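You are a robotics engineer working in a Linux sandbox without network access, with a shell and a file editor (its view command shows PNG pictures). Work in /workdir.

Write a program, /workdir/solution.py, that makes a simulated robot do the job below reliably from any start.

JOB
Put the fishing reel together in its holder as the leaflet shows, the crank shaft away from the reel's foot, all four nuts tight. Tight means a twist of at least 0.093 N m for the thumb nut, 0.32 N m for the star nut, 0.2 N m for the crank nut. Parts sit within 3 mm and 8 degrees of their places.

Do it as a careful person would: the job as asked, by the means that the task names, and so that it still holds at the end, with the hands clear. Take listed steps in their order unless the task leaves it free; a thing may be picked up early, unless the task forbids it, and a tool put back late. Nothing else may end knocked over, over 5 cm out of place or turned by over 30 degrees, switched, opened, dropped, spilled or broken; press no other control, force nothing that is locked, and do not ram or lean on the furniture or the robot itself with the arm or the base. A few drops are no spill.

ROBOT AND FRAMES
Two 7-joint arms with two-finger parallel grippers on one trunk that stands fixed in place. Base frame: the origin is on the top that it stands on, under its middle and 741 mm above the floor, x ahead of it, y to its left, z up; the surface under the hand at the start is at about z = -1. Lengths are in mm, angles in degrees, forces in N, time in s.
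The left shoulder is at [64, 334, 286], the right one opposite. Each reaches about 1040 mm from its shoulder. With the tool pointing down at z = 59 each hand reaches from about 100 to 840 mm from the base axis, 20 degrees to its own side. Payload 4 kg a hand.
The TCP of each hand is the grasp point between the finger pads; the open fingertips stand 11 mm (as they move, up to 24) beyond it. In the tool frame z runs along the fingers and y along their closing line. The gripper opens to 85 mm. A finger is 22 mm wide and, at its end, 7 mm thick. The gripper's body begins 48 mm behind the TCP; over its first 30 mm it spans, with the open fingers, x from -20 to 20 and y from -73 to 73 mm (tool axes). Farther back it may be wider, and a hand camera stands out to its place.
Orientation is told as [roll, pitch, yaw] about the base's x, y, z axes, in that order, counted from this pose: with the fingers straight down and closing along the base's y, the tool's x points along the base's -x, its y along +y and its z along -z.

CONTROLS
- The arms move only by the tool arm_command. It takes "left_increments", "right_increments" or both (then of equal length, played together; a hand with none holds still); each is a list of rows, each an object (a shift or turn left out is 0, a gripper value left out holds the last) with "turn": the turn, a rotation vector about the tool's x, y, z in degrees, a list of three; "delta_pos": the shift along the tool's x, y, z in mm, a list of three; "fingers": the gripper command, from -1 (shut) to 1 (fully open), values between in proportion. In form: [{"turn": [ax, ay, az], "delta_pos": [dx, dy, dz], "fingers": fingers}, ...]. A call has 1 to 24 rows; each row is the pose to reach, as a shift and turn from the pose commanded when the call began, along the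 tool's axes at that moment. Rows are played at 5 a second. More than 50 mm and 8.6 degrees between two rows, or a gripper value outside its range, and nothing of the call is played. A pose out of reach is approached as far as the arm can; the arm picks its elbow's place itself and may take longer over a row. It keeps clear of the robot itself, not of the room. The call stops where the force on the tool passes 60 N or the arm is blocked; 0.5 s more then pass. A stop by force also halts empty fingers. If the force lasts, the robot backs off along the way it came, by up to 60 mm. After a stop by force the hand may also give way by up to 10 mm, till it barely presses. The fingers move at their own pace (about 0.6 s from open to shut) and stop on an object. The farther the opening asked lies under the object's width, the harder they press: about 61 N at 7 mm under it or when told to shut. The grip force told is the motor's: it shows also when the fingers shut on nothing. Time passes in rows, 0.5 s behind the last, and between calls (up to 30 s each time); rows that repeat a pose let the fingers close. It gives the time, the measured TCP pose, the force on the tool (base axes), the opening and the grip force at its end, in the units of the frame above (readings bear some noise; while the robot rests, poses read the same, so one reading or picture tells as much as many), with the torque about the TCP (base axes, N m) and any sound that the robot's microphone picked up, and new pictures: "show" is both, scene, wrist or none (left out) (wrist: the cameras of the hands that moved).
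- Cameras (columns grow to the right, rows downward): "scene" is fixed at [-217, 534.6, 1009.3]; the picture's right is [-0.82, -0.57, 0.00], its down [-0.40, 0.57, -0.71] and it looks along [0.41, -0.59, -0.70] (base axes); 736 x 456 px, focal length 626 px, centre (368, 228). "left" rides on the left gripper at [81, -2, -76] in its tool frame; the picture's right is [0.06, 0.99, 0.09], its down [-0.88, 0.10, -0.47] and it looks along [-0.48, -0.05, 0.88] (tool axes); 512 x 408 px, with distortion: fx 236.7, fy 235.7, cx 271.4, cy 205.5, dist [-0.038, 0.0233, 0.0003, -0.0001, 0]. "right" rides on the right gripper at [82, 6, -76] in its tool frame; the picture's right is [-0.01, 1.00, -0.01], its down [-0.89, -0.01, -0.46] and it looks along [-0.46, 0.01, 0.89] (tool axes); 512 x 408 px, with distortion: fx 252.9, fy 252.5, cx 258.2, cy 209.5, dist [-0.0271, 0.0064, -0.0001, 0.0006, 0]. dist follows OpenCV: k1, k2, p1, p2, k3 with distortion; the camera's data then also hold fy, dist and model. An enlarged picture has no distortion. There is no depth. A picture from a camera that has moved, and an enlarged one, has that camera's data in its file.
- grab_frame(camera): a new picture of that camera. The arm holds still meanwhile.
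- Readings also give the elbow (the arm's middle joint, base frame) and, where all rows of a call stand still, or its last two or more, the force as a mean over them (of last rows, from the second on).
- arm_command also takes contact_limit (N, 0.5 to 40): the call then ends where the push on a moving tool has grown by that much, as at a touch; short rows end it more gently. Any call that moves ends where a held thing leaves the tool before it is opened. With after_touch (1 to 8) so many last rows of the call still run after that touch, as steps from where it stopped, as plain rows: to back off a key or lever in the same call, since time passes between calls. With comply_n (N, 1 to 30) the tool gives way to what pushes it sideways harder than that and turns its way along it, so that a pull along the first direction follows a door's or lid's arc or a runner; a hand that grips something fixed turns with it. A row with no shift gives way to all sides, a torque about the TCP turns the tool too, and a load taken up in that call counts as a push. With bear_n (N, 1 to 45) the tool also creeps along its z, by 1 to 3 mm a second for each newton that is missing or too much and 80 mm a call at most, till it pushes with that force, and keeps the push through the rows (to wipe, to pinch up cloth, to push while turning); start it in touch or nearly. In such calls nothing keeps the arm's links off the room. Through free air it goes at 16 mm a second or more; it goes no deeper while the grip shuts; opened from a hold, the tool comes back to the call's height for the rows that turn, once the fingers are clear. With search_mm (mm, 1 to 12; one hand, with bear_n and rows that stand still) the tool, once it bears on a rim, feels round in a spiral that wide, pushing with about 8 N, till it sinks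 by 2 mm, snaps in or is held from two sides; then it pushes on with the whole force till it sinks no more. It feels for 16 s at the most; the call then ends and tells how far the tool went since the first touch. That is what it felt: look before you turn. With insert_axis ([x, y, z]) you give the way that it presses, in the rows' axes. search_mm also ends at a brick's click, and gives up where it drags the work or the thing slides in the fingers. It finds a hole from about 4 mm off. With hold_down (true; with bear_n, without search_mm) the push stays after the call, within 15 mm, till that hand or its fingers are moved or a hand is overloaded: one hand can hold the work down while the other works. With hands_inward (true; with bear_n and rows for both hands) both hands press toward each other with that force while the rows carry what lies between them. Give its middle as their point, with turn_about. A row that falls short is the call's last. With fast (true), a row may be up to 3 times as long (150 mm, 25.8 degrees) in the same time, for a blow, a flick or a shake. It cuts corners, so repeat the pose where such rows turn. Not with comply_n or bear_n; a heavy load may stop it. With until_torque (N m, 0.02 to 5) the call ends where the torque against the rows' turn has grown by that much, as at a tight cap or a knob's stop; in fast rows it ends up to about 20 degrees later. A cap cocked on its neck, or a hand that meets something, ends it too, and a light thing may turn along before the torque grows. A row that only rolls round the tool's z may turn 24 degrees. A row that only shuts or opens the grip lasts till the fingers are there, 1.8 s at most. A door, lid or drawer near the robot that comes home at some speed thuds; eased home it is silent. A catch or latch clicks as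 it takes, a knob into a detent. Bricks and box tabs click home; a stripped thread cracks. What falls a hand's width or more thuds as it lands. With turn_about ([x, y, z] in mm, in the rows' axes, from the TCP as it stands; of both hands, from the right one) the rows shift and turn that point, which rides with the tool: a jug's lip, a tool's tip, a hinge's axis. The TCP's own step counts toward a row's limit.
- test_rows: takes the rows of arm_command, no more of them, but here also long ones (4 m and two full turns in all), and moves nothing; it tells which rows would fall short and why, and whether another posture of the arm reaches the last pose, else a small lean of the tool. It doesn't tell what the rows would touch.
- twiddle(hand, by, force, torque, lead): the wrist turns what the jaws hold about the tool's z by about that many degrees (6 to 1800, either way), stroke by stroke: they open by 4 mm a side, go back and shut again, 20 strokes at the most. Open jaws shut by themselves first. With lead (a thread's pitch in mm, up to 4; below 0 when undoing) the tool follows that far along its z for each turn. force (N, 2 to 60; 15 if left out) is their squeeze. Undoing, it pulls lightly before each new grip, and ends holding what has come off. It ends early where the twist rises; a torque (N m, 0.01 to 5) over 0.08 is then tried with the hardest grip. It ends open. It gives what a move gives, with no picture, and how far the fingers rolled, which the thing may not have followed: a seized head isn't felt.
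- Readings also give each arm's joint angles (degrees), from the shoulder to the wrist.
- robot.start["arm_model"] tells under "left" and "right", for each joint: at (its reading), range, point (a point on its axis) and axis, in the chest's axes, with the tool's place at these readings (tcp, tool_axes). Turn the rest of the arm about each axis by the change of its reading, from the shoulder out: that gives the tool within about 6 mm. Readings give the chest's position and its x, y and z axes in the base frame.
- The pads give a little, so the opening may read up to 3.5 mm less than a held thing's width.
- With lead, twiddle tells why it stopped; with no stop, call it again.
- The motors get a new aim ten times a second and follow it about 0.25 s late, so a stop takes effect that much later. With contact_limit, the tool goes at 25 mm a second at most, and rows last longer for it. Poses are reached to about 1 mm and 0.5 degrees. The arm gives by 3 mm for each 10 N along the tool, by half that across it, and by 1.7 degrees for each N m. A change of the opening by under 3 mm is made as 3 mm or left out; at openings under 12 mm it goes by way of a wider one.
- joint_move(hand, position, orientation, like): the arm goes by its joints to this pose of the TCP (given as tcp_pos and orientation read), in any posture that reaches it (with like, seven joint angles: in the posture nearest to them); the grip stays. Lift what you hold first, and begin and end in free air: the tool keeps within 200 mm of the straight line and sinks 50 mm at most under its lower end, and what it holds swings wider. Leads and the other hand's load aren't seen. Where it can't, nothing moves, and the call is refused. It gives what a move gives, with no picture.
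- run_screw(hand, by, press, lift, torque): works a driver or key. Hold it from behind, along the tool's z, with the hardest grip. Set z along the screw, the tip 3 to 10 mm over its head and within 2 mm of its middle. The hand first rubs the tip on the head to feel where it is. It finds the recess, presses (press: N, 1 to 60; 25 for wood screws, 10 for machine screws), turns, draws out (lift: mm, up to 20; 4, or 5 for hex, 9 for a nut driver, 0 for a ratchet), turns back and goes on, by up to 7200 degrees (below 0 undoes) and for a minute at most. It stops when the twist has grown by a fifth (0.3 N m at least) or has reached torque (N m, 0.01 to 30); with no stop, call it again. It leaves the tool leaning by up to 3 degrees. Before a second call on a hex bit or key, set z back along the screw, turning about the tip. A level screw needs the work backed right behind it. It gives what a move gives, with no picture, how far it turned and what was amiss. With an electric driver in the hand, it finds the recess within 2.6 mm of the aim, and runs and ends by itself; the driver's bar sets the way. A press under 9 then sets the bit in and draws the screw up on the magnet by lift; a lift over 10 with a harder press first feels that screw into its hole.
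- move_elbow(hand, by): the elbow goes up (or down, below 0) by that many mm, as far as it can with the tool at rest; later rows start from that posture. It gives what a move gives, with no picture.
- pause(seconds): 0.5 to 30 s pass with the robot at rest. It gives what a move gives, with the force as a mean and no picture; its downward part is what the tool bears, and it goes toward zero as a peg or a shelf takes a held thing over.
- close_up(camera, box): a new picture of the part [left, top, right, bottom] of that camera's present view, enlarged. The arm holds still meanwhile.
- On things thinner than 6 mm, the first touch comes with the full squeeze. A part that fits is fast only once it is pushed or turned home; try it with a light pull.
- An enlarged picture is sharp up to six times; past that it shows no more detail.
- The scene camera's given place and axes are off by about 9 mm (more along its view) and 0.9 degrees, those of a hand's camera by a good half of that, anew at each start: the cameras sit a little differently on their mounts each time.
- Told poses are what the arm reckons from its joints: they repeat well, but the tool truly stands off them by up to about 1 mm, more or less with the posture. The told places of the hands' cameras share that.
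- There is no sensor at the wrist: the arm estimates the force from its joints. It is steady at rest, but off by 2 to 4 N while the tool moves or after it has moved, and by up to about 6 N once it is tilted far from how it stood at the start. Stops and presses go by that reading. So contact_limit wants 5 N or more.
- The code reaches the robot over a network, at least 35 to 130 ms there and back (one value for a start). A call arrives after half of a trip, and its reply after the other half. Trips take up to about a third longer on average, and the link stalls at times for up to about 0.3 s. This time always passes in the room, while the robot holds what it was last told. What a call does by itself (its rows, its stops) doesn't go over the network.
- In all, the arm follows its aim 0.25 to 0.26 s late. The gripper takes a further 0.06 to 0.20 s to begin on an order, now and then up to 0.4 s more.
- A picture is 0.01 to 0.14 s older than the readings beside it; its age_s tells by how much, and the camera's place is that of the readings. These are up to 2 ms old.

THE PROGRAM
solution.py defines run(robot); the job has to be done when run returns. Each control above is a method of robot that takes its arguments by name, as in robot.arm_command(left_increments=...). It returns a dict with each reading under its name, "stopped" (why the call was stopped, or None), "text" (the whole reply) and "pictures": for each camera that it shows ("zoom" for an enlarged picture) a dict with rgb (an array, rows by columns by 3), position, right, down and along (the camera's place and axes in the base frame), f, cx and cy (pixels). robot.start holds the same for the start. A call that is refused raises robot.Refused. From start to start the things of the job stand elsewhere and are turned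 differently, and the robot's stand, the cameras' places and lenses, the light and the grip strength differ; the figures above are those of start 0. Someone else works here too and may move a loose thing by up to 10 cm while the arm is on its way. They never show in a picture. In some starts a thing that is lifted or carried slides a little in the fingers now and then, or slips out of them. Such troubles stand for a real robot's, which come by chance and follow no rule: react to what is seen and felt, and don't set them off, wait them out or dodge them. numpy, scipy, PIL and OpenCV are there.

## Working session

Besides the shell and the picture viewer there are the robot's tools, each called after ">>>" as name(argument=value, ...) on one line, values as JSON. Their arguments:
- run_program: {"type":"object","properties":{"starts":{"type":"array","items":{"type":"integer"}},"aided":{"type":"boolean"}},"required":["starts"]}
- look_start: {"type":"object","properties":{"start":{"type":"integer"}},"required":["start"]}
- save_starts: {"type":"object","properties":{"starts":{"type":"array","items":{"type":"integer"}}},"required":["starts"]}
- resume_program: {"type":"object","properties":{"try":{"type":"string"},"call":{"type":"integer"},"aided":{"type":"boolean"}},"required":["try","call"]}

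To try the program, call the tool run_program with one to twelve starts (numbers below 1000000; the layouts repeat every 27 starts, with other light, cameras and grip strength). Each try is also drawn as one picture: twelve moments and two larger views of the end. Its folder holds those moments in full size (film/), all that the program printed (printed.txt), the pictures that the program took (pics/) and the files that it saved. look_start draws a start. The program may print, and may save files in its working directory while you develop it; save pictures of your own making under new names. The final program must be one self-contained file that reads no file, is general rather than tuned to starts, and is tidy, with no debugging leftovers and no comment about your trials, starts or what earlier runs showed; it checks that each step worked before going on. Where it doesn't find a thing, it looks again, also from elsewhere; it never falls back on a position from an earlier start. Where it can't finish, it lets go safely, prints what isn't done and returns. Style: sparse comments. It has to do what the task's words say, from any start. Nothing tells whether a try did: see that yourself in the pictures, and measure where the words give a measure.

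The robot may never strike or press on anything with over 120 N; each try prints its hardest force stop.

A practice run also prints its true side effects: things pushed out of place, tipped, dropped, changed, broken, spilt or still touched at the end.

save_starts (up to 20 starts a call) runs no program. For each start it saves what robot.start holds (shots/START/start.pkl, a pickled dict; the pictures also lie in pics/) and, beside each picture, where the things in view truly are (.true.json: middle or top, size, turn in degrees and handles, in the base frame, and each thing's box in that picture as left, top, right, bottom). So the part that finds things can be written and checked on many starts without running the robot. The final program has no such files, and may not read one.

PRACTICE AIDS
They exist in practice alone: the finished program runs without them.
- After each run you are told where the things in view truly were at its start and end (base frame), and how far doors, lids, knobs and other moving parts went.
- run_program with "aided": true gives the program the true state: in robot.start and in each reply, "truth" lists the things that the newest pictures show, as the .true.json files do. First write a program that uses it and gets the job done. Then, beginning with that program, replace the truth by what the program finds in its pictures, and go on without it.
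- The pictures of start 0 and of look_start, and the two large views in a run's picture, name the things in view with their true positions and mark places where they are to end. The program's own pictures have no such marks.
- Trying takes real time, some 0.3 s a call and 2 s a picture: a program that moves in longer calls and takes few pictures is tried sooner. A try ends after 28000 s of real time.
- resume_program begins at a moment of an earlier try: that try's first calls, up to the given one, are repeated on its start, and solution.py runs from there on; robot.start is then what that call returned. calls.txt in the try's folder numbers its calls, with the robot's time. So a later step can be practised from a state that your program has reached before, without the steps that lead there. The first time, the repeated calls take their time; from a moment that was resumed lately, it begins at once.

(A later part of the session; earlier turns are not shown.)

```bash
cd /workdir; cat src/c_parts.py src/d_vision.py
```

```text
from b_shape import *  #DEV


# ---------------------------------------------------------------- the reel
# The frame's axes: x along its two rods, y toward its foot, z up from the holder's top.

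ROD_A, ROD_B, PIN, SHAFT = (-39, 0), (39, 0), (0, -39), (0, -24)
BOARD = 16


def dish_shape():
    s = Shape().tube(47, 0, 20, bore=31, chamfer=1.2).ring(31, 10).solid(32, 0, 10)
    return s.tube(8, 9, 18, bore=3.2, chamfer=1, mouth=1)


def frame_shape():
    s = dish_shape().tube(2.35, 19, 34, chamfer=0.8, at=PIN)
    for at in (ROD_A, ROD_B):
        s.wall(2.32, 20, 2.32, 82, at).wall(2.5, 83, 2.5, 95, at).ring(2.5, 95.3, at).solid(2.3, 20, 96, at)
    return s.box(-5.8, 5.8, 44, 55, 5, 46).box(-32, 32, 53.1, 57, 33, 46.3)


def spool_shape():
    s = Shape().tube(2.97, 0, 70, chamfer=1).tube(6, 50.2, 51.8).wall(25, 13, 25, 47).solid(25, 12, 48)
    return s.tube(28, 9.8, 12.4, chamfer=0.7).tube(28, 47.4, 50.1, chamfer=0.7)


def plate_shape():
    s = Shape().tube(47, 0, 5).ring(3, 5, ROD_A).ring(3, 5, ROD_B).ring(3.7, 5)
    s.ring(3.55, 5, SHAFT).wall(3.55, 5, 3.55, 29, SHAFT).wall(4, 34, 4, 62, SHAFT)
    return s.ring(4, 62.6, SHAFT).ring(3, 63.7, SHAFT).solid(3.55, 4, 63, SHAFT).solid(4, 33, 62.6, SHAFT)


def gear_shape(teeth, root, tip, flank, height, bore):
    tooth = [(root, -flank, 0), (tip, -0.52, 0), (tip, 0.52, 0), (root, flank, 0)]
    corners = np.vstack([apply(rz(360 * k / teeth), tooth) for k in range(teeth)])[:, :2]
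    s = Shape().outline(corners, height).outline(corners, 0).ring(bore, height).ring(bore, 0)
    return s.wall(tip - 0.3, 0, tip - 0.3, height).solid(tip - 1.5, 0, height, bore=bore).ribbed(tip, 0, height, teeth)


def cover_shape():
    s = Shape().ring(46.8, 17.8).ring(47, 0).wall(47, 0, 47, 17).solid(46.8, 0, 17.8).tube(10, 17, 27, chamfer=1)
    return s.ring(3.1, 18, ROD_A).ring(3.1, 18, ROD_B).ring(8.3, 18, SHAFT)


def star_shape():
    s = Shape().tube(9, 0, 12, bore=4.3, chamfer=0.5, mouth=0.85)
    arm = [(7, -4.55, 0), (22, -2.9, 0), (23.7, -0.5, 0), (23.7, 0.5, 0), (22, 2.9, 0), (7, 4.55, 0)]
    face = [(7, -4, 0), (21.7, -2.3, 0), (23.1, 0, 0), (21.7, 2.3, 0), (7, 4, 0)]
    for turn in map(rz, range(0, 360, 60)):
        s.prism(apply(turn, arm)[:, :2], 3.8, 10.1)
        s.outline(apply(turn, face)[:, :2], 3.2).outline(apply(turn, face)[:, :2], 10.7)
    return s


def crank_shape():
    s = Shape().tube(9, 0, 8, bore=4.3, chamfer=0.65, mouth=0.85).box(-48, 48, -6, 6, 0, 4)
    for at in ((-43, 0), (43, 0)):
        s.ring(5.9, 31, at).ring(8.4, 28.2, at).wall(8.4, 15, 8.4, 28, at).wall(5.7, 5, 8.2, 14, at)
        s.solid(8.35, 14, 28.2, at).solid(5.6, 4, 30.9, at)
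    return s


def thumb_nut_shape():
    s = Shape().ring(8.56, 14).ring(3.65, 14).ring(2.75, 13.2).ring(9, 0.7).ring(3.65, 0).wall(9, 1, 9, 13)
    return s.solid(8.45, 0, 14, bore=3.6).solid(8.9, 0.8, 13.2, bore=2.75)


def cap_shape():
    s = Shape().ring(9.6, 0.2).ring(5.1, 0).ring(4.25, 0.85).wall(9.85, 1, 9.85, 12.6)
    return s.solid(9.3, 0, 12.7, bore=5).solid(9.4, 0.9, 12.7, bore=4.25).dome(9.55, 12.7, 18.1)


def holder_shape():
    s = Shape().box(-80, 80, -80, 80, -BOARD, 0)
    for at in (*product((-37.5, 37.5), repeat=2), (-11.5, 55), (11.5, 55)):
        s.solid(4.8, 0, 12, at)
    return s


def block_shape():
    s = Shape().box(-74.5, 74.5, -34.5, 34.5, 0, 14).ring(3.6, 14, (-35, 0))
    for at in ((28, -21.5), (28, 21.5), (65, 0)):
        s.tube(2.3, 14, 26, at=at)
    return s


def leaflet_shape():
    sheet = pose((0, -96, 2)) @ rx(61)
    s = Shape().convex([(x, *p) for x in (-210, 210) for p in ((-96, 0), (-96, 2), (49.4, 264.3), (97, 0))])
    s.lines += [apply(sheet, [(x, 0, 0.1), (x, 300, 0.1)]) for x in (-210, 210)]
    s.lines += [apply(sheet, [(x, 95, 0.1), (x, 271, 0.1)]) for x in (-122, -41, 41, 122)]
    s.lines += [apply(sheet, [(-210, y, 0.1), (210, y, 0.1)]) for y in (0, 95, 183, 271, 300)]
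    return s


class Hold:
    """A stretch of a part, from z0 to z1 along the upright line through axle, that the pads can pinch.
    With a span, they meet it that far to either side of the line."""

    def __init__(self, width, z0, z1, axle=(0, 0), spin_step=15, span=0):
        self.width, self.z0, self.z1, self.axle = width, z0, z1, axle
        self.middle, self.spins = pose((*axle, (z0 + z1) / 2)), range(0, 360, spin_step)
        self.contacts = np.c_[np.resize([span, -span], 24), np.zeros(24), np.linspace(z0, z1, 24)]

    def lowest(self, tilt):
        """How low the middle of a tilted fingertip's end may go."""
        return self.z0 + 11 * abs(np.sin(np.radians(tilt)))


class Kind:
    """A sort of part, fitted by the first of its holds. It looks the same after a turn by period (0: after
    any turn), and like sketch from afar. It can come to lie tipped about its x axis by any of the angles
    in rests, and is righted by putting it down at ever smaller angles out of stages. Turned over
    about the height mirror it looks much the same, and if it is reversible it is the same."""

    def __init__(self, name, shape, colour=None, holds=(), period=0, rests=(), stages=(), reversible=False, mirror=0,
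                 sketch=None):
        self.name, self.shape, self.colour, self.holds = name, shape, colour, holds
        self.period, self.rests, self.stages, self.reversible = period, rests, (0, *stages), reversible
        self.sketch, self.sketch_period = sketch or (shape, period)
        self.radius, self.height = norm(shape.skin[:, :2], axis=1).max(), shape.skin[:, 2].max()
        self.middle, self.mirror = np.array([0, 0, self.height / 2]), mirror
        self.reversal = up(2 * mirror or self.height) @ rx(180)
        self.extent = np.hypot(self.radius, self.height / 2)
        self.step = np.clip(self.radius / 9, 2.6 if sketch else 1.4, 3.5)
        self.spots = min(0.55 * self.radius, 28) * heading(np.arange(0, 360, 60)) + Z * min(self.height / 2, 20)

    def resting(self, turn):
        """The part turned like this and standing on the origin."""
        T = turn @ pose(-self.middle)
        return up(-self.bottom(T)) @ T

    def bottom(self, T):
        return apply(T, self.shape.skin)[:, 2].min()

    def rests_at(self, tipped):
        return any(abs(abs(tipped) - abs(rest)) < 3 for rest in (0, *self.rests))

    def aligned(self, T, like):
        """The pose nearest to like in which the part looks as it does at T."""
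        if self.reversible and T[:3, 2] @ like[:3, 2] < 0:
            T = T @ self.reversal
        turn = bearing((inv(T) @ like)[:, 0])
        return T @ rz(turn - wrap(turn, self.period) if self.period else turn)


DISH = dish_shape()
FRAME = Kind("reel frame", frame_shape(), period=360)
HOLDER = Kind("holder", holder_shape())
LEAFLET = Kind("leaflet", leaflet_shape())
BLOCK = Kind("block", block_shape(), "brown", period=360, sketch=(Shape().box(-74.5, 74.5, -34.5, 34.5, 0, 14), 180))
PILLAR = Kind("pillar", Shape().tube(6, 0, 40, bore=2.95, chamfer=0.52, mouth=0.82), "grey", [Hold(12, 20, 40)],
              rests=[90], reversible=True)
SPOOL = Kind("spool", spool_shape(), "grey", [Hold(6, 54, 70), Hold(56, 9, 13), Hold(56, 47, 51)],
             rests=[22, 90, 141], stages=[22, 90], mirror=29.95)
PLATE = Kind("bridge plate", plate_shape(), "grey", [Hold(8, 36, 63, SHAFT), Hold(8, 20, 40, SHAFT)], 360,
             rests=[-139], stages=[42], sketch=(Shape().tube(47, 0, 5, bore=3.7), 0))
SMALL_GEAR = Kind("small gear", gear_shape(12, 5.85, 8.05, 1.08, 12, 3.32), "brown", [Hold(13, 2.5, 12)], 30,
                  rests=[90], reversible=True, sketch=(Shape().tube(7.4, 0, 12, bore=3.3).ribbed(7.5, 0, 12, 9), 0))
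LARGE_GEAR = Kind("large gear", gear_shape(29, 16, 18.02, 1.2, 9, 4.27), "brown", [Hold(33, 2, 9)], 360 / 29,
                  rests=[90], stages=[45], reversible=True, sketch=(Shape().tube(17.2, 0, 9, bore=4.3), 0))
COLLAR = Kind("drag collar", Shape().tube(13, 0, 3, chamfer=0.55).tube(7.5, 2, 19, bore=4.5, chamfer=1), "black",
              [Hold(15, 6, 19), Hold(26, 0, 3)], rests=[109, 180], stages=[30, 109])
COVER = Kind("gear cover", cover_shape(), "blue", [Hold(20, 19.5, 27)], 360,
             sketch=(Shape().tube(47, 0, 18).tube(10, 17, 27), 0))
THUMB_NUT = Kind("thumb nut", thumb_nut_shape(), "grey", [Hold(18, 4.5, 14)], rests=[90], reversible=True)
STAR_NUT = Kind("star nut", star_shape(), "brown", [Hold(42, 4, 10.5, spin_step=60, span=10)], 60,
                rests=[180], stages=[76], mirror=6.95)
CRANK = Kind("crank", crank_shape(), "black", [Hold(18, 1.8, 8, spin_step=180), Hold(17, 15, 28, (43, 0)),
                                               Hold(17, 15, 28, (-43, 0))], 180, rests=[91.5])
CRANK_NUT = Kind("crank nut", cap_shape(), "black", [Hold(20, 3, 13)], rests=[90, 180], stages=[90],
                 mirror=7)
CRANK.spots = np.array([(-43., 0, 24), (43, 0, 24)])
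PLATE.spots[:, 2], SPOOL.spots[:, 2], PILLAR.spots[::2, 2] = 5, 50, 37


class Thing(Body):
    def __init__(self, kind, T, score=1):
        super().__init__(kind.shape, T)
        self.kind, self.score, self.certain = kind, score, False

    @property
    def middle(self):
        return apply(self.T, self.kind.middle)

    def sunk_in(self, bodies):
        """The share of the part that lies well inside any of the bodies."""
        core = np.vstack([self.middle, self.middle + 0.7 * (apply(self.T, self.shape.skin) - self.middle)])
        return np.any([body.shape.distance(body.local(core)) < -1 for body in bodies], axis=0).mean()
from c_parts import *  #DEV


# ---------------------------------------------------------------- pictures

def camera_pose(picture):
    T = np.eye(4)
    T[:3] = np.c_[picture["right"], picture["down"], picture["along"], picture["position"]]
    T[:3, :3] = Rotation.from_matrix(T[:3, :3]).as_matrix()
    return T


def sample(image, uv):
    uv = np.asarray(uv, np.float32)
    flat = uv.reshape(len(uv), -1, 2)
    out = [cv2.remap(image, flat[i:i + 30000], None, cv2.INTER_LINEAR, borderMode=cv2.BORDER_REPLICATE)
           for i in range(0, len(flat), 30000)]
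    return np.concatenate(out).reshape(uv.shape[:-1] + image.shape[2:])


class View:
    """An enlarged picture; screens are the bodies known to stand in it."""

    def __init__(self, picture, correction=np.eye(4), grey=140):
        self.rgb, self.f = picture["rgb"], picture["f"]
        self.centre = np.array([picture["cx"], picture["cy"]])
        self.told = camera_pose(picture)
        self.T = self.told @ correction
        self.grey, self.screens, self.fields = grey, [], {}

    @property
    def eye(self):
        return self.T[:3, 3]

    def pixels(self, local):
        return self.centre + self.f * local[..., :2] / np.maximum(local[..., 2:], 1)

    def project(self, points):
        return self.pixels(apply(inv(self.T), points))

    def on_level(self, uv, z):
        ray = self.T[:3, :3] @ np.r_[(uv - self.centre) / self.f, 1]
        return self.eye + ray * (z - self.eye[2]) / min(ray[2], -0.01)

    def inside(self, uv, border=3):
        return ((uv > border) & (uv < np.array(self.rgb.shape[1::-1]) - 1 - border)).all(-1)

    def shows(self, points):
        return self.inside(self.project(points)) & in_sight(self.eye, points, self.screens)

    def behind(self, bodies):
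        twin = copy(self)
        twin.screens = self.screens + bodies
        return twin

    def scale(self, point):
        """Millimetres to the pixel at that point."""
        return max(apply(inv(self.T), point)[2], 30) / self.f

    @cached_property
    def smooth(self):
        return cv2.GaussianBlur(self.rgb.astype(np.float32), (0, 0), 0.7)

    @cached_property
    def grain(self):
        steps = norm(self.smooth[::3, 2::3] - self.smooth[::3, :-2:3], axis=2) / 2
        return max(float(np.percentile(steps, 40)), 0.5)

    @cached_property
    def colours(self):
        """Masks of the colours, judged against the bench's grey."""
        r, g, b = ((cv2.blur(self.rgb, (3, 3)) + np.float32(5)) / np.float32(self.grey)).transpose(2, 0, 1)
        blue, brown = (b > 1.35 * r) & (b > 1.15 * g), (r > 1.25 * b) & (r > 1.02 * g)
        return {"blue": blue, "brown": brown, "black": (g < 0.48) & ~blue & ~brown, "grey": (g > 0.44) & ~blue & ~brown}

    def directions(self, shrink):
        """The edges' directions as doubled angles, in the picture made smaller by that factor."""
        if shrink not in self.fields:
            small = cv2.resize(self.rgb.astype(np.float32), None, fx=1 / shrink, fy=1 / shrink,
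                               interpolation=cv2.INTER_AREA)
            gx, gy = cv2.Sobel(small, -1, 1, 0) / 8, cv2.Sobel(small, -1, 0, 1) / 8
            xx, yy, xy = (gx * gx).sum(2), (gy * gy).sum(2), (gx * gy).sum(2)
            level = xx + yy + 0.3 * cv2.GaussianBlur(xx + yy, (0, 0), 1.5)
            level += max(8 * float(np.percentile(level, 30)), 12)
            field = np.dstack([(xx - yy) / level, 2 * xy / level])
            field[[0, -1]] = field[:, [0, -1]] = 0
            self.fields[shrink] = field
        return self.fields[shrink]

    def crossings(self, uv, normal, reach):
        """Offsets and strengths of the picture's edges along each normal."""
        t = np.arange(-reach - 2, reach + 3)
        across = normal[:, ::-1] * [1, -1]
        line = uv[:, None] + t[:, None] * normal[:, None]
        a, b, c = (sample(self.smooth, line + k * across[:, None]) for k in (-1.3, 0, 1.3))
        profile = (a + b + c) / 3
        slope = norm(profile[:, 2:] - profile[:, :-2], axis=2) / 2
        skew = norm(c - a, axis=2)[:, 2:-2] / 2.6
        left, mid, right = slope[:, :-2], slope[:, 1:-1], slope[:, 2:]
        peak = (mid > left) & (mid >= right)
        strength = peak * mid ** 2 / (mid ** 2 + 6 * skew ** 2 + (3 * self.grain) ** 2)
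        strength = np.maximum(strength - 0.15, 0) / 0.85
        offset = t[2:-2] + peak * 0.5 * (right - left) / np.maximum(2 * mid - left - right, 1e-6)
        best = np.argsort(-strength, axis=1)[:, :6]
        return np.take_along_axis(offset, best, 1), np.take_along_axis(strength, best, 1)


def visible_edges(view, shape, T, spacing=5):
    """Edge points in the shape's frame, with their pixels and their normals in the picture."""
    points, tangents = shape.edges(apply(inv(T), view.eye), spacing * view.scale(T[:3, 3]))
    seen = view.shows(apply(T, points))
    points, tangents = points[seen], tangents[seen]
    uv = view.project(apply(T, points))
    along = unit(view.project(apply(T, points + 0.1 * tangents)) - uv)
    return points, uv, along[:, ::-1] * [1, -1]


def shrinking(view, T, step):
    return 2 ** (max(0, round(2 * np.log2(step / 1.6 / view.scale(T[:3, 3])))) / 2)


def agreement(view, shape, T, shifts, step, most=150, screened=True):
    """How well the picture's edges run like the shape's, for T moved by each of shifts (step apart)."""
    shrink = shrinking(view, T, step)
    points, tangents = shape.edges(apply(inv(T), view.eye), 1.5 * step)
    seen = in_sight(view.eye, apply(T, points), view.screens if screened else [])
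    if seen.sum() < max(8, 0.2 * len(seen)):
        return np.zeros(len(shifts))
    chosen = np.nonzero(seen)[0][np.unique(np.linspace(0, seen.sum() - 1, most).astype(int))]
    local = inv(view.T) @ T
    points, tangents = apply(local, points[chosen]), tangents[chosen] @ local[:3, :3].T
    a, b = unit(view.pixels(points + 0.1 * tangents) - view.pixels(points)).T
    wanted = np.c_[b * b - a * a, -2 * a * b].astype(np.float32).ravel() / len(a) * min(1, 0.4 + float(seen.mean()))
    lens = np.array([[view.f, 0, view.centre[0] + 0.5 - shrink / 2],
                     [0, view.f, view.centre[1] + 0.5 - shrink / 2], [0, 0, shrink]])
    own = (lens @ points.T).astype(np.float32)
    moved = (lens @ (shifts @ view.T[:3, :3]).T).astype(np.float32)
    out = []
    for i in range(0, len(shifts), 2000):
        u, v, w = moved[:, i:i + 2000, None] + own[:, None]
        w = np.maximum(w, 1)
        found = cv2.remap(view.directions(shrink), u / w, v / w, cv2.INTER_LINEAR)
        out.append(found.reshape(len(w), -1) @ wanted)
    return np.concatenate(out)


def likeness(view, shape, T):
    """How well the shape's edges show in the picture, from 0 to about 0.7; they must do so in all directions."""
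    shrink = shrinking(view, T, 0.55)
    points, uv, normal = visible_edges(view, shape, T, 3 * shrink)
    share = len(points) / max(len(shape.edges(apply(inv(T), view.eye), 3 * shrink * view.scale(T[:3, 3]))[0]), 1)
    if len(points) < 12:
        return 0.
    a, b = normal.T
    met = (sample(view.directions(shrink), (uv + 0.5) / shrink - 0.5) * np.c_[a * a - b * b, 2 * a * b]).sum(1)
    rates = np.linalg.eigvals(np.linalg.solve(normal.T @ normal + np.eye(2), normal.T @ (normal * met[:, None]))).real
    return float(np.sqrt(rates.clip(0).prod())) * min(1, 0.5 + share, 3 * share)


def fit(pairs, placing, spread, reaches=(1.5, 0.6), start=None):
    """Finds the numbers x for which placing(x), a pose for each (view, shape) pair, best lays the
    shapes on the pictures' edges. Gives x and the share of edges that are met."""
    spread = np.array(spread, float)
    x = np.zeros(len(spread)) if start is None else np.array(start, float)
    prior = np.diag(spread ** -2.)
    for reach in reaches:
        poses = placing(x)
        nudged = [placing(x + 0.01 * e) for e in np.eye(len(x))]
        rows = []
        for i, (view, shape) in enumerate(pairs):
            points, uv, normal = visible_edges(view, shape, poses[i])
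            if len(points):
                pixels = int(np.clip(reach / view.scale(poses[i][:3, 3]), 4, 60))
                rates = [((view.project(apply(T[i], points)) - uv) * normal).sum(1) / 0.01 for T in nudged]
                rows.append((np.array(rates).T, *view.crossings(uv, normal, pixels), np.full(len(uv), pixels)))
        if sum(len(r[0]) for r in rows) < 12:
            return x, 0.
        J, offset, strength, pixels = (np.concatenate(c) for c in zip(*rows))
        step = np.zeros(len(x))
        for k in np.linspace(0, 1.2, 16).clip(0, 1):
            sigma = (pixels / 2.5) ** (1 - k)
            miss = offset - (J @ step)[:, None]
            pull = strength * np.exp(-0.5 * (miss / sigma[:, None]) ** 2)
            total = pull.sum(1)
            weight = 0.3 * total / (total + 0.2) / sigma ** 2
            H = J.T @ (J * weight[:, None]) + prior
            error = (pull * miss).sum(1) / (total + 1e-9)
            step += 1.3 * np.linalg.solve(H, J.T @ (weight * error) - prior @ (x + step))
        x = x + step
    met = (strength * np.exp(-0.5 * (miss / 1.3) ** 2)).max(1)
    return x, float(met.mean())
```

```bash
cd /workdir; cat src/g_finding.py
```

```text
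from f_bench import *  #DEV


# ---------------------------------------------------------------- finding things

CELL = 50
FAINT, LIKELY, FAIR, SURE = 0.16, 0.25, 0.35, 0.42


def matches(views, shapes, poses, reach, step):
    """The scores and poses, best first, at which the shapes agree with the views within reach of any of the poses."""
    shifts = lattice(reach, step)
    scores = np.array([np.mean([agreement(view, shape, T, shifts, step) for view in views for shape in shapes], axis=0)
                       for T in poses])
    while scores.max() > -1:
        i, j = np.unravel_index(scores.argmax(), scores.shape)
        yield float(scores[i, j]), pose(shifts[j]) @ poses[i]
        scores[:, norm(shifts - shifts[j], axis=1) < 2.5 * step] = -1


def best_match(views, shapes, poses, reach, step):
    return next(matches(views, shapes, poses, reach, step))


def refine(views, shapes, T, spread, reaches, about=(0, 0, 0)):
    def moved(x):
        return nudge(T @ pose(about), x) @ inv(pose(about))

    pairs = list(product(views, shapes))
    return moved(fit(pairs, lambda x: len(pairs) * [moved(x)], spread, reaches)[0])


def spun(kind, T, period, step):
    """T turned about the vertical through the part's middle, in turns that move its rim by step."""
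    period = 360 if 10 < slant(T) < 170 else period
    count = max(1, round(np.radians(period) * kind.extent / step))
    middle = pose(apply(T, kind.middle))
    return [middle @ rz(period * k / count) @ inv(middle) @ T for k in range(count)]


def lowered(views, T, drop):
    """T taken down by drop along the line of sight."""
    toward = sum(view.eye - T[:3, 3] for view in views)
    return pose(-drop * toward / toward[2]) @ T


def tinted(view, kind, T, shifts):
    uv = view.project(apply(T, kind.spots) + shifts[:, None])
    return sample(view.colours[kind.colour].view(np.uint8), uv).mean(1) > 0.45


def settle(views, kind, T, rise, lean):
    """The part as the views show it, given roughly where it is."""
    step = max(kind.step / 3.5, 2 * views[0].scale(T[:3, 3]), kind.extent / 40)
    if kind.sketch is not kind.shape:
        count = round(np.radians(kind.period) * kind.radius / step)
        _, T = best_match(views, [kind.shape], [T @ rz(kind.period * k / count) for k in range(count)], 3, step)
    T = refine(views, [kind.shape], T, (3, 3, rise, lean, lean, 5), (1.5 * kind.step, 1.5 * step, 0.7), kind.middle)
    scores = []
    for view in views:
        own = refine([view], [kind.shape], T, (1, 1, 0.3, 0.1, 0.1, 0.1), (1.5, 0.7)) if views[1:] else T
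        scores.append(likeness(view, kind.shape, own) * (1 if tinted(view, kind, own, np.zeros((1, 3)))[0] else 0.7))
    return Thing(kind, T, float(np.mean(scores)))


def evidence(views, thing):
    """Rates one pose of a part against others: the more edges it explains, and the steadier it lies, the better."""
    edges = sum(len(thing.shape.edges(thing.local(view.eye), 1)[0]) for view in views)
    return thing.score * edges ** 0.3 * (1 + 0.15 * thing.kind.rests_at(slant(thing.T)))


def locate(views, kind, T, reach, spin=True, rise=1, lean=0.3):
    """The part as the views show it, sought within reach of T: turned any way round if it may spin,
    about rise above or below, and tipped by about lean."""
    toward = unit(sum(view.eye - T[:3, 3] for view in views))
    poses = [pose(d * toward) @ P for P in (spun(kind, T, kind.sketch_period, 2 * kind.step) if spin else [T])
             for d in ((-8, 0, 8, 16) if rise > 4 else (0,))]
    if lean > 2:
        _, level = best_match(views, [kind.sketch], poses, reach, kind.step)
        poses = [nudge(level @ pose(kind.middle), np.r_[0, 0, 0, angle * heading(way)]) @ pose(-kind.middle)
                 for angle in (12, 25, 38) for way in range(0, 360, 30)]
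        poses = [pose((apply(level - P, kind.shape.skin))[:, 2].max() * toward) @ P for P in poses]
    peaks = list(islice(matches(views, [kind.sketch], poses, reach, kind.step), 3))
    thing = max((settle(views, kind, P, rise, lean) for score, P in peaks if score > peaks[0][0] - 0.1), key=scoring)
    if kind.mirror:
        drop = (kind.bottom(thing.T @ kind.reversal) - kind.bottom(thing.T)) * (rise < 4)
        turned = settle(views, kind, lowered(views, thing.T, drop) @ kind.reversal, rise, lean)
        if thing.score > LIKELY: log('    twin', kind.name, slant(thing.T), thing.score, evidence(views, turned) / evidence(views, thing), truly(kind, thing.T))  #LOG
        thing = turned if evidence(views, turned) > 1.06 * evidence(views, thing) else thing
    thing.T = kind.aligned(thing.T, T)
    return thing


def suspects(view, kind, rest, cell, ground):
    """The best score and pose for such a part within a cell of the bench."""
    shifts = lattice(CELL / 2, kind.step)
    shifts[:, 2] = ground(cell + shifts, kind) - cell[2]
    T = pose(cell) @ kind.resting(rx(rest))
    shifts, best = shifts[view.shows(apply(T, kind.middle) + 2 * Z + shifts)], (0, None)
    for P in spun(kind, T, kind.sketch_period, 2.5 * kind.step) if len(shifts) else ():
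        likely = shifts[tinted(view, kind, P, shifts)]
        if len(likely):
            scores = agreement(view, kind.sketch, P, likely, kind.step, 60, screened=False)
            if scores.max() > best[0]:
                best = scores.max(), pose(likely[scores.argmax()]) @ P
    return best


def busy(view, cell):
    uv = view.project(cell + 10 * Z + lattice(0.7 * CELL, 1.5))
    return np.percentile(norm(sample(view.directions(2), uv / 2), axis=1), 99) > 0.55


def overlap(a, b):
    return {a.kind, b.kind} != {BLOCK, SPOOL} and a.sunk_in([b]) + b.sunk_in([a]) > 0


def large_first(kinds):
    return sorted(set(kinds), key=lambda kind: (kind is not SPOOL, -kind.radius))


class Finder(Bench):
    def __init__(self, robot, wanted):
        super().__init__(robot)
        self.wanted, self.overviews, self.stands, self.decoys = wanted, [], [], []

    def cells(self):
        points = lattice(600, CELL) + (self.frame[:3, 3] * FLAT if self.reel else [300, 0, 0]) + self.table * Z
        if not self.leaflet:
            return points[(points[:, 0] > 0) & (points[:, 0] < 500)]
        depth = self.leaflet.local(points)[:, 1]
        points = points[(depth > -700) & (depth < (140 if self.cartons else -60))]
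        for carton in self.cartons:
            points = points[carton.shape.distance(carton.local(points + 50 * Z)) > -CELL / 2]
        return points

    def overview(self, arm):
        view, cells = arm.enlarge(), self.cells()
        view.screens += self.trunk + self.other(arm).links()
        cells = cells[view.shows(cells)]
        if len(cells) > 12:
            view.grey = arm.grey = np.median(sample(view.smooth, view.project(cells)), axis=0)
        self.overviews = self.overviews[:30] + [view]
        return view

    def sight_frame(self, arm):
        """Blue things in the arm's view, rated by how well they pass for the frame on its square holder."""
        wide, shapes = self.overview(arm), [DISH, HOLDER.shape]
        _, _, stats, middles = cv2.connectedComponentsWithStats(wide.colours["blue"].astype(np.uint8))
        for i in 1 + np.argsort(-stats[1:, 4])[:3]:
            spot = wide.on_level(middles[i], self.table + BOARD + 12) - 12 * Z
            if stats[i, 4] > 150 and norm(spot) < 900:
                view = arm.look(spot + 20 * Z, 130)
                _, T = best_match([view], shapes, [pose(spot) @ rz(a) for a in range(0, 90, 5)], 32, 4)
                T = refine([view], shapes, T, (8, 8, 10, 0.7, 0.7, 4), (7, 4, 2))
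                score, T = best_match([view], shapes, [T], 0, 2.5)
                log('  frame?', arm.name, spot, score, _)  #LOG
                yield score, T

    def find_frame(self):
        sightings = []
        for arm in self.arms:
            arm.line(up(390 - arm.aim[2, 3]) @ arm.aim, 30, OPEN, rest=True)
            sightings += self.sight_frame(arm)
        for arm in self.arms:
            T = arm.placed([np.clip(arm.coordinates(arm.aim)[0], -20, 20), 270, 400, 0, 0, 0, 0])
            arm.reach(T, arm.posture(T))
        for (azimuth, yaw), arm in product(((-25, 125), (-25, -125), (30, -125), (30, 125)), self.arms):
            if len(self.overviews) > 3 and max((score for score, _ in sightings), default=0) > 0.45:
                break
            self.travel(arm, arm.placed([arm.side * azimuth, 260, 390, 0, 0, 0, arm.side * yaw]))
            sightings += self.sight_frame(arm)
        score, T = max(sightings, key=first, default=(0, None))
        if score < 0.32:
            raise Trouble("the reel frame was not found")
        self.frame = pose(T[:3, 3] * FLAT + (self.table + BOARD) * Z) @ rz(bearing(T[:, 0]))
        self.reel, self.holder = [Thing(FRAME, np.eye(4))], Thing(HOLDER, self.frame)

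    def find_leaflet(self):
        views = self.overviews + [View(self.robot.grab_frame(camera="scene")["pictures"]["scene"])]
        around = [self.frame @ rz(a) @ pose((0, 330, -BOARD)) for a in range(0, 360, 3)]
        _, T = best_match(views, [LEAFLET.shape], around, 128, 8)
        log('  leaflet', _, six(T))  #LOG
        self.leaflet = Thing(LEAFLET, T)
        self.measure_leaflet()

    def measure_leaflet(self):
        T = up(self.table - self.leaflet.T[2, 3]) @ self.leaflet.T
        self.leaflet.T = refine(self.overviews, [LEAFLET.shape], T, (10, 10, 0.1, 0.01, 0.01, 3), (12, 8, 5))

    def calibrate(self, arm):
        """Measures the frame and how the camera sits on the hand, from pictures all round and a touch."""
        centre, views = self.frame[:3, 3], []
        middle = arm.coordinates(tool(centre + 140 * Z, 0))
        turn = 1 if arm.coordinates(arm.aim)[6] > 0 else -1
        for out, rise, yaw in ((0, 80, 130), (0, 0, 130), (0, 0, 45), (0, 0, -45), (0, 0, -130), (55, 0, -80), (-55, 0, -80)):
            c = np.r_[middle[0], min(middle[1], 640) + out, middle[2] + rise, 0, 0, 0, turn * yaw]
            c[2] += max(0, 230 - c[1])
            self.send(arm, arm.placed(c), OPEN)
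            views.append(arm.look(centre + 30 * Z, 95))
            self.overview(arm)
            self.cruise = 0

        def placing(x):
            error = inv(pose(x[6:9], x[9:]))
            return [view.T @ error @ inv(view.told) @ nudge(self.frame, x) for view in views]

        def pixels(poses):
            return np.ravel([view.project(apply(T, 15 * Z)) for view, T in zip(views, poses)])

        spread = np.array([10, 10, 0.5, 0.1, 0.1, 3, 6, 6, 8, 0.6, 0.6, 0.6])
        seen = pixels(best_match([view], [DISH], [self.frame], 45, 3)[1] for view in views)
        x = least_squares(lambda x: np.r_[(pixels(placing(x)) - seen) / 3, x / spread], 0 * spread,
                          loss="soft_l1", x_scale=spread).x
        x, _ = fit([(view, DISH) for view in views], placing, spread, (8, 5, 3, 2), x)
        scores = [sum(agreement(view, FRAME.shape, T @ rz(yaw), np.zeros((1, 3)), 3, 400)[0]
                      for view, T in zip(views[::2], placing(x)[::2])) for yaw in range(0, 360, 3)]
        self.frame = self.frame @ rz(3 * np.argmax(scores))
        x, quality = fit([(view, FRAME.shape) for view in views], placing, spread, (4, 2, 1, 1), x)
        log('  calibrated', arm.name, x, quality)  #LOG
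        if quality < 0.45:
            raise Trouble("the reel frame could not be measured")
        arm.correction, self.frame = pose(x[6:9], x[9:]), nudge(self.frame, x)
        self.touch_rod(arm)
        self.cruise = LOOKOUT - 25
        for view in views + self.overviews:
            view.T = view.told @ view.arm.correction
        level = pose(self.frame[:3, 3]) @ rz(bearing(self.frame[:, 0]))
        _, T = best_match(views[::2], [HOLDER.shape], [level @ rz(a) for a in range(-44, 45, 2)], 3, 3)
        self.holder.T = refine(views, [HOLDER.shape], T, (3, 3, 0.01, 0.01, 0.01, 2), (4, 2))
        self.table = self.frame[2, 3] - BOARD

    def touch_rod(self, arm):
        """Pictures leave open how high the cameras sit; a fingertip laid on a rod's end settles that."""
        yaw = bearing(-arm.aim[:, 0])
        rods = [tool(apply(self.frame, (*at, FRAME.height)), yaw) @ pose((0, 3, -tip(0))) for at in (ROD_A, ROD_B)]
        T = min(rods, key=arm.strain)
        if arm.strain(up(30) @ T) > 0.97 or arm.strain(T) > 0.97:
            return
        self.travel(arm, up(30) @ T, 0)
        if arm.feel(up(-14) @ T, 2) and arm.rise(4) and arm.feel(up(-8) @ arm.aim, 0.7):
            error = arm.T[2, 3] - T[2, 3]
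            log('  touch', arm.name, error, arm.width, arm.force)  #LOG
            self.frame = up(error) @ self.frame
            for each in self.arms:
                each.correction = inv(each.mount) @ up(-error) @ each.mount @ each.correction
        arm.rise(30)

    def lookouts(self, cells, height=LOOKOUT):
        """Poses high over the bench, each with the cells that its camera would show well."""
        obstacles, bodies = self.obstacles(), [body for body in self.bodies(self.loose + self.reel) if body is not self.holder]
        for arm, azimuth, radius, yaw in product(self.arms, range(-140, 141, 20), (220, 360, 500), range(-100, 101, 50)):
            T = arm.placed([azimuth, radius, self.table + height, 0, 0, 0, yaw])
            if arm.side * azimuth >= -80 and gaps(arm.balls([T], OPEN), obstacles).min() > 40:
                eye, uv = arm.camera(T)[:3, 3], arm.pixels(T, cells)
                shown = ((uv > 22) & (uv < np.array(arm.lens["rgb"].shape[1::-1]) - 22)).all(1)
                shown &= unit(eye - cells)[:, 2] > 0.72
                shown[shown] = in_sight(eye, cells[shown] + 10 * Z, bodies + [Body(finger_shape(OPEN), T)])
                yield arm, T, shown

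    def ground(self, points, kind=None):
        """The height at which a part of this kind would rest at each point."""
        heights = [np.full(len(points), self.table)]
        for body in self.bodies([t for t in self.loose if t.kind is kind or t.score < SURE]):
            flat = isinstance(body, Thing) and body.kind in (HOLDER, BLOCK, FRAME, PLATE, COVER) and slant(body.T) < 5
            if flat and norm(points - body.centre, axis=1).min() < 170:
                heights.append(body.T[2, 3] + body.shape.top(body.local(points)))
        return np.max(heights, axis=0)

    def gap(self, kind, T):
        """How far a part at T hangs over the ground."""
        skin = apply(T, kind.shape.skin)
        return (skin[:, 2] - self.ground(skin, kind)).min()

    def note(self, thing):
        """Keeps a sighting, unless the same spot or all parts of its kind are better accounted for."""
        def worth(t):
            return t.score + min(t.kind.extent, 50) / 400

        rivals = [t for t in self.loose if overlap(t, thing)]
        if thing.score > LIKELY and all(worth(t) < worth(thing) for t in rivals):
            self.loose = [t for t in self.loose if t not in rivals] + [thing]
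            spare = self.known(thing.kind)[self.wanted.count(thing.kind):]
            self.loose = [t for t in self.loose if t not in spare]

    def known(self, kind):
        return sorted((t for t in self.loose if t.kind is kind), key=scoring, reverse=True)

    def missing(self, kind):
        return self.wanted.count(kind) - sum(t.score > SURE for t in self.known(kind))

    def recognise(self, views, kind, T, reach):
        """The part within reach of T; it is taken as turned, raised or tipped only if that fits clearly better."""
        def bettered(margin, start, *freedom):
            other = locate(views, kind, start, reach, *freedom)
            raised = kind.bottom(other.T) - self.table
            possible = -4 < raised < (6 if kind is BLOCK else 140) and other.sunk_in(self.bodies(self.loose)) < 0.1
            return other if possible and other.score > thing.score + margin else thing

        thing = Thing(kind, T, 0)
        for good, margin, freedom in ((1, 0, (False, 1, 0.3)), (0.6, 0.05, (True, 1, 0.3)),
                                      (0.55, 0.08, (True, 6, 0.3)), (SURE, 0.13, (True, 3, 8))):
            if thing.score < good:
                thing = bettered(margin, T, *freedom)
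        gap = self.gap(kind, thing.T)
        return bettered(0.02, lowered(views, thing.T, gap), False) if gap > 2 and thing.score > FAINT else thing

    def examine(self, arm, kind, T, reach, without=()):
        view = self.look(arm, apply(T, kind.middle), kind.extent + reach + 2, without)
        return self.recognise([view], kind, T, reach), view

    def identify(self, views, kind, place):
        """The part near this place, in whichever way it lies."""
        spot = pose(place * FLAT + self.ground(place[None], kind)[0] * Z)
        things = [self.recognise(views, kind, spot @ kind.resting(rx(rest)), 14) for rest in (0, *kind.rests)]
        log('   poses', *[np.array([slant(t.T), t.score, evidence(views, t)]) for t in things])  #LOG
        return max(things, key=lambda thing: evidence(views, thing))

    def study(self, thing):
        """Looks at a part from three sides, to learn how it lies and whether it is that part at all."""
        def merit(lookout):
            arm, T, shown = lookout
            ray = arm.camera(T)[:3, 3] - place
            apart = min([norm(unit(ray) - unit(view.eye - place)) for view in views] + [0.7])
            return 5 * shown[0] + 2 * apart - norm(ray) / 600 - norm(change(arm.aim, T)) / 900

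        self.loose.remove(thing)
        kind, place, views = thing.kind, thing.middle, []
        lookouts = [lookout for height in (230, LOOKOUT) for lookout in self.lookouts(place[None], height)]
        for _ in range(6):
            if len(views) < 3:
                arm, T, _ = lookouts.pop(np.argmax([merit(lookout) for lookout in lookouts]))
                with suppress(Trouble):
                    self.send(arm, T, OPEN)
                    views.append(self.look(arm, place, kind.extent + 20, [t for t in self.loose if t.score < SURE]))
        seen = self.identify(views, kind, place) if views else thing
        seen.certain = True
        log('  studied', kind.name, slant(thing.T), thing.score, '->', slant(seen.T), seen.score, seen.middle, truly(kind, seen.T)); [snap('study%d' % i + kind.name, v, [(seen.shape, seen.T)]) for i, v in enumerate(views)]  #LOG
        self.note(seen)
        if seen.score < SURE:
            self.decoys.append(thing)

    def scan(self, arm, cells, sought):
        """Searches these cells from where the arm stands, for each (kind, rest) that is still missing."""
        wide, uv = self.overview(arm), arm.pixels(arm.T, cells + 10 * Z)
        middles = np.array([*product((0.195, 0.5, 0.805), repeat=2)]) * arm.lens["rgb"].shape[1::-1]
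        nearest = norm(uv[:, None] - middles, axis=2).argmin(1)
        tiles = {i: arm.enlarge(*middles[i], 80) for i in set(nearest)}
        cells = [(cell, tiles[i]) for cell, i in zip(cells, nearest) if busy(tiles[i], cell)]
        for kind, rest in sought:
            if self.missing(kind) <= 0:
                continue
            screens = self.bodies([t for t in self.loose if t.score < SURE]) + self.other(arm).links() + self.decoys
            for view in [wide, *tiles.values()]:
                view.screens[1:] = screens
            found = [suspects(wide if kind.radius > 25 else tile, kind, rest, cell, self.ground) for cell, tile in cells]
            tried = []
            for _, T in sorted((f for f in found if f[0] > 0.2), key=lambda f: -f[0]):
                doubtful = [t for t in self.loose if t.score < SURE]
                taken = any(overlap(t, Thing(kind, T)) for t in self.loose + tried if t not in doubtful)
                if not taken and self.missing(kind) > 0 and len(tried) < 2 + 2 * self.wanted.count(kind):
                    tried.append(Thing(kind, T))
                    thing, view = self.examine(arm, kind, T, 7, doubtful)
                    if thing.score > LIKELY: log('    suspect', kind.name, rest, _, thing.score, thing.middle)  #LOG
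                    if not any(overlap(decoy, thing) for decoy in self.decoys):
                        self.note(thing)
        wide.screens[1:] = self.trunk + self.other(arm).links()

    def search(self, sought, stands, near=None, least=0):
        """Looks over the bench, or round one place, from fresh lookouts till nothing sought is missing."""
        cells = self.cells()
        centre, reach = (self.frame[:3, 3], 420) if near is None else (near, 110)
        weights = np.exp(-(norm((cells - centre) * FLAT, axis=1) / reach) ** 2)
        cells, weights = cells[weights > 0.07], weights[weights > 0.07]
        lookouts = list(self.lookouts(cells))
        for count in range(stands):
            if count >= least and all(self.missing(kind) <= 0 for kind, _ in sought):
                break

            def gain(lookout):
                arm, T, shown = lookout
                used = sum(norm(arm.camera(T)[:3, 3] - eye) < 90 for eye in self.stands[-8:])
                return weights[shown].sum() * 0.6 ** used * np.exp(-norm(change(arm.aim, T)) / 3000)

            arm, T, shown = max(lookouts, key=gain)
            self.stands.append(arm.camera(T)[:3, 3])
            log('  stand', arm.name, arm.coordinates(T), shown.sum(), [k.name for k, r in sought if not r and self.missing(k) > 0])  #LOG
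            try:
                self.send(arm, T, OPEN)
            except Trouble:
                continue
            self.scan(arm, cells[shown], sought)
            weights[shown] *= 0.12

    def find_cartons(self):
        """The cartons beside the leaflet: footprints that look brown from all sides, taken as tall."""
        grid = np.mgrid[-850:850:8, -300:200:8, 4:5]
        points = apply(self.leaflet.T, grid.reshape(3, -1).T)
        votes = np.zeros(len(points))
        for view in self.overviews:
            mask = cv2.morphologyEx(view.colours["brown"].view(np.uint8), cv2.MORPH_CLOSE, np.ones((7, 7)))
            mask = ndimage.binary_fill_holes(mask).view(np.uint8)
            seen, seen_above = (view.shows(p) & in_sight(view.eye, p, [self.leaflet]) for p in (points, points + 65 * Z))
            brown, brown_above = (sample(mask, view.project(p)) > 0 for p in (points, points + 65 * Z))
            votes += seen * ((brown & (brown_above | ~seen_above)) - 0.55)
        filled = (votes > 0) & (self.ground(points) < self.table + 5)
        labels, count = ndimage.label(ndimage.binary_opening(filled.reshape(grid.shape[1:3]), np.ones((3, 3))))
        feet = [points[labels.ravel() == i + 1] for i in range(count)]
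        self.cartons = [Body(Shape().prism(foot[ConvexHull(foot[:, :2]).vertices, :2], -20, 305), up(self.table))
                        for foot in feet if len(foot) > 70 and self.leaflet.local(foot)[:, 1].max() > -50]

    def survey(self):
        self.find_frame()
        self.find_leaflet()
        for arm in self.arms:
            self.calibrate(arm)
        self.measure_leaflet()
        self.search([(kind, 0) for kind in large_first(self.wanted)] + [(SPOOL, 22), (PILLAR, 90), (BLOCK, 0)], 6, least=3)
        for thing in self.loose:
            thing.certain = thing.score > SURE and slant(thing.T) < 5
        self.find_cartons()
        self.cruise = 80
        for thing in list(filter(self.on_reel, self.loose)):
            if thing in self.loose:
                self.study(thing)
        log('surveyed', six(self.frame), *[(t.kind.name, round(t.score, 2), t.middle.round().tolist()) for t in self.loose])  #LOG

    def find(self, kind, near=None):
        """The known parts of this kind, after a search where need be: first round the place where one was lost."""
        for place, stands in [(near, 3), (near, 2)] * (near is not None) + [(None, 6), (None, 6), (None, 0)]:
            for thing in self.known(kind):
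                if not thing.certain and thing in self.loose:
                    self.study(thing)
            if self.missing(kind) <= 0 or place is None and any(thing.score > FAIR for thing in self.known(kind)):
                break
            self.search([(kind, rest) for rest in (0, *kind.rests)], stands, place)
        self.decoys = []
        return self.known(kind)

    def review(self, place):
        """Looks again for the parts round a place, any of which may have been moved."""
        things = [thing for thing in self.loose if norm(thing.middle - place) < 140]
        for thing in things:
            thing.score, thing.certain = LIKELY, False
        kinds = large_first(thing.kind for thing in things)
        self.search([(kind, 0) for kind in kinds] + [(kind, rest) for kind in kinds for rest in kind.rests], 3, place)
```

```bash
cd /workdir; cat src/b_shape.py tmp/rv.py
```

```text
from a_geometry import *  #DEV


# ---------------------------------------------------------------- shapes

class Shape:
    """A rigid thing as edges that a picture shows and solids that hide them."""

    def __init__(self):
        self.rings, self.walls, self.domes, self.lines, self.ribs = [], [], [], [], []
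        self.tubes, self.blocks, self.corners = [], [], []

    def ring(self, r, z, at=(0, 0)):
        self.rings.append((*at, z, r))
        return self

    def wall(self, r0, z0, r1, z1, at=(0, 0)):
        self.walls.append((*at, r0, z0, r1, z1))
        return self

    def ribbed(self, r, z0, z1, count):
        """Adds lines along a wall, which show from the side."""
        self.ribs += [(r * out + z0 * Z, r * out + z1 * Z) for out in heading(np.arange(count) * 360 / count)]
        return self

    def solid(self, r, z0, z1, at=(0, 0), bore=0):
        self.tubes.append((*at, bore, r, z0, z1))
        self.corners += [[*at, z] + r * heading(np.arange(0, 360, 90 if r < 5 else 30)) for z in (z0, z1)]
        return self

    def convex(self, corners):
        faces = np.unique(ConvexHull(corners).equations.round(6), axis=0)
        self.blocks.append((faces[:, :3], -faces[:, 3]))
        self.corners.append(corners)
        return self

    def outline(self, corners, z):
        self.lines += [((*a, z), (*b, z)) for a, b in zip(corners, np.roll(corners, -1, 0))]
        return self

    def tube(self, r, z0, z1, bore=0, chamfer=0, mouth=0, at=(0, 0)):
        for z, inward in ((z0, 1), (z1, -1)):
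            self.ring(r - chamfer, z, at)
            if chamfer:
                self.ring(r, z + inward * chamfer, at)
            if bore:
                self.ring(bore + mouth, z, at)
            if mouth:
                self.ring(bore, z + inward * mouth, at)
        self.solid(r - chamfer, z0, z1, at, bore + mouth)
        if chamfer or mouth:
            self.tubes.append((*at, bore, r, z0 + max(chamfer, mouth), z1 - max(chamfer, mouth)))
        return self.wall(r, z0 + chamfer, r, z1 - chamfer, at)

    def dome(self, r, z0, z1):
        radius = (r * r / (z1 - z0) + z1 - z0) / 2
        self.domes.append((radius, z1 - radius, z0))
        for z in np.linspace(z0, z1, 5)[1:-1]:
            self.solid(np.sqrt((z1 - z) * (2 * radius + z - z1)), z0, z)
        self.corners.append([z1 * Z])
        return self.ring(r, z0)

    def prism(self, corners, z0, z1, edges=True):
        if edges:
            self.outline(corners, z0).outline(corners, z1)
            self.lines += [((*c, z0), (*c, z1)) for c in corners]
        return self.convex([(*c, z) for c in corners for z in (z0, z1)])

    def box(self, x0, x1, y0, y1, z0, z1, edges=True):
        return self.prism([(x0, y0), (x1, y0), (x1, y1), (x0, y1)], z0, z1, edges)

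    @cached_property
    def skin(self):
        return np.vstack(self.corners)

    @cached_property
    def ball(self):
        centre = (self.skin.min(0) + self.skin.max(0)) / 2
        return centre, 1.04 * norm(self.skin - centre, axis=1).max()

    def distance(self, points):
        gap = np.full(len(points), np.inf)
        if self.tubes:
            x, y, inner, outer, z0, z1 = np.array(self.tubes).T[:, :, None]
            r = np.hypot(points[:, 0] - x, points[:, 1] - y)
            beside = np.maximum(r - outer, np.where(inner > 15, inner, -np.inf) - r)
            beyond = np.maximum(z0 - points[:, 2], points[:, 2] - z1)
            gap = (np.hypot(beside.clip(0), beyond.clip(0)) + np.maximum(beside, beyond).clip(None, 0)).min(0)
        for normals, offsets in self.blocks:
            gap = np.minimum(gap, (points @ normals.T - offsets).max(1))
        return gap

    def top(self, points):
        """The height of the highest broad face over or under each point."""
        heights = [np.full(len(points), -np.inf)]
        for x, y, inner, outer, _, z in self.tubes:
            r = np.hypot(points[:, 0] - x, points[:, 1] - y)
            heights.append(np.where((outer > 15) & (r >= inner) & (r < outer), z, -np.inf))
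        for normals, offsets in self.blocks:
            level = abs(normals[:, 2]) < 0.5
            within = (points @ normals[level].T < offsets[level]).all(1)
            heights.append(np.where(within, offsets[normals[:, 2].argmax()], -np.inf))
        return np.max(heights, axis=0)

    def hides(self, eye, points, margin=-0.06):
        ray = eye - points
        hidden = np.zeros(len(points), bool)
        if self.tubes:
            x, y, inner, outer, z0, z1 = np.array(self.tubes).T[:, :, None]
            rise = np.where(abs(ray[:, 2]) < 1e-6, 1e-6, ray[:, 2])
            a, b = (z0 - margin - points[:, 2]) / rise, (z1 + margin - points[:, 2]) / rise
            first, last = np.minimum(a, b).clip(0, 1), np.maximum(a, b).clip(0, 1)
            dx, dy = points[:, 0] - x, points[:, 1] - y
            nearest = -(dx * ray[:, 0] + dy * ray[:, 1]) / (ray[:, 0] ** 2 + ray[:, 1] ** 2 + 1e-9)
            r0, r1, r2 = (np.hypot(dx + t * ray[:, 0], dy + t * ray[:, 1])
                          for t in (nearest.clip(first, last), first, last))
            in_wall = (inner == 0) | (np.maximum(r1, r2) > inner - margin)
            hidden = ((last > first) & (r0 < outer + margin) & in_wall).any(0)
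        for normals, offsets in self.blocks:
            rate = ray @ normals.T + 1e-9
            t = (offsets + margin - points @ normals.T) / rate
            hidden |= np.where(rate < 0, t, 0).max(1).clip(0) < np.where(rate > 0, t, 1).min(1).clip(None, 1)
        return hidden

    def edges(self, eye, spacing):
        """Points on the edges that are seen from eye, and the edges' directions there."""
        points, tangents = [np.zeros((0, 3))], [np.zeros((0, 3))]
        lines = self.lines + (self.ribs if abs(unit(eye)[2]) < 0.62 else [])
        for x, y, z, r in self.rings:
            count = max(8, int(2 * np.pi * r / spacing))
            out = heading(np.arange(count) * 360 / count + 37 * r)
            points.append([x, y, z] + r * out)
            tangents.append(out[:, [1, 0, 2]] * [-1, 1, 0])
        for r, z, z0 in self.domes:
            toward = unit(eye - z * Z)
            out = apply(pose(turn=swing(Z, toward)), heading(np.arange(0, 360, np.degrees(spacing / r))))
            out = unit(out + toward * r / norm(eye - z * Z))
            out = out[z + r * out[:, 2] > z0]
            points.append(z * Z + r * out)
            tangents.append(np.cross(out, toward))
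        for x, y, r0, z0, r1, z1 in self.walls:
            toward = eye[:2] - [x, y]
            cosine = (r0 + (r1 - r0) * (eye[2] - z0) / (z1 - z0)) / (norm(toward) + 1e-9)
            for sign in (1, -1) if abs(cosine) < 1 else ():
                out = heading(bearing(toward) + sign * np.degrees(np.arccos(cosine)))
                lines.append(([x, y, z0] + r0 * out, [x, y, z1] + r1 * out))
        if lines:
            a, b = np.array(lines, float).transpose(1, 0, 2)
            seen_length = norm(np.cross(b - a, unit(eye - a)), axis=1)
            counts = np.ceil(seen_length / spacing - 0.15).astype(int)
            which = np.repeat(np.arange(len(a)), counts)
            share = (np.arange(len(which)) - (np.cumsum(counts) - counts)[which] + 0.5) / counts[which]
            points.append(a[which] + share[:, None] * (b - a)[which])
            tangents.append(unit(b - a)[which])
        points, tangents = np.vstack(points), np.vstack(tangents)
        seen = ~self.hides(eye, points)
        return points[seen], tangents[seen]


class Body:
    """A shape at a place."""

    def __init__(self, shape, T):
        self.shape, self.T = shape, T

    @property
    def centre(self):
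        return apply(self.T, self.shape.ball[0])

    def local(self, points):
        return (points - self.T[:3, 3]) @ self.T[:3, :3]


def in_sight(eye, points, bodies):
    seen = np.ones(len(points), bool)
    rays = unit(points - eye)
    for body in bodies:
        toward = body.centre - eye
        near = seen & (toward @ toward - (rays @ toward).clip(0) ** 2 < body.shape.ball[1] ** 2)
        if near.any():
            seen[near] = ~body.shape.hides(body.local(eye), body.local(points[near]), 0.4)
    return seen


def gaps(balls, bodies, far=60):
    """The least distance from each body to the balls (rows of x, y, z and radius), up to far."""
    low, high = (balls[:, :3] - balls[:, 3:]).min(0), (balls[:, :3] + balls[:, 3:]).max(0)
    out = np.full(len(bodies), float(far))
    for i, body in enumerate(bodies):
        centre, reach = body.centre, body.shape.ball[1] + far
        if norm(centre - centre.clip(low, high)) < reach:
            near = balls[norm(balls[:, :3] - centre, axis=1) - balls[:, 3] < reach]
            out[i] = (body.shape.distance(body.local(near[:, :3])) - near[:, 3]).min(initial=far)
    return out
from off import *
import re,json,glob
from PIL import Image
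np.set_printoptions(precision=2,suppress=True,linewidth=200)
class Run:
    def __init__(s,d):
        s.d=d='/workdir/runs/'+d; s.states=sorted(glob.glob(d+'/state_*.pkl'),key=lambda f:int(f.split('_')[-1][:-4])); s.b=offline(s.states[0])
        s.calls={int(l.split()[0]):l for l in open(d+'/calls.txt') if 'close_up' in l}
        s.files=dict(zip(s.calls,sorted(glob.glob(d+'/pics/*_zoom.png'),key=lambda f:int(f.split('/')[-1].split('_')[0]))))
        s.lines=open(d+'/log.txt').read().split('\n')
    def at(s,n): return offline([f for f in s.states if int(f.split('_')[-1][:-4])<=n][-1])
    def view(s,n,arm):
        arm=s.b.arms[arm=='right']; f=s.files[n]; j=json.load(open(f[:-3]+'json')); j['rgb']=np.array(Image.open(f).convert('RGB'))
        v=View(j,arm.correction,arm.grey); v.tool=v.told@inv(arm.mount); v.arm=arm; v.n=n; return v
    def picks(s,name=None):
        out=[]; cur=None
        for l in s.lines:
            if not l.startswith('['): continue
            n=int(l[1:].split()[0]); w=l.split()
            m=re.search(r' plan (\w+) ([a-z ]+) \[([^\]]*)\] slant (\S+) spin (\S+) tilt (\S+) later (\S+) open (\S+)',l)
            if m:
                cur=dict(kind=KINDS[m[2]],arm=m[1],middle=np.array(m[3].split(),float),slant=float(m[4]),tilt=float(m[6]),opening=float(m[8]),hand=[],seen=[],reel=[],run=s)
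                if name in (None,m[2]): out.append(cur)
                else: cur=None
            elif cur and len(w)>2:
                if w[2] in('hover','over','gripped'): cur[w[2]]=s.view(n,cur['arm'])
                elif w[2]=='in': cur['hand'].append(s.view(n,cur['arm']))
                elif w[2] in('seen','reel'): cur[w[2]].append(s.view(n,cur['arm']))
        return out
```

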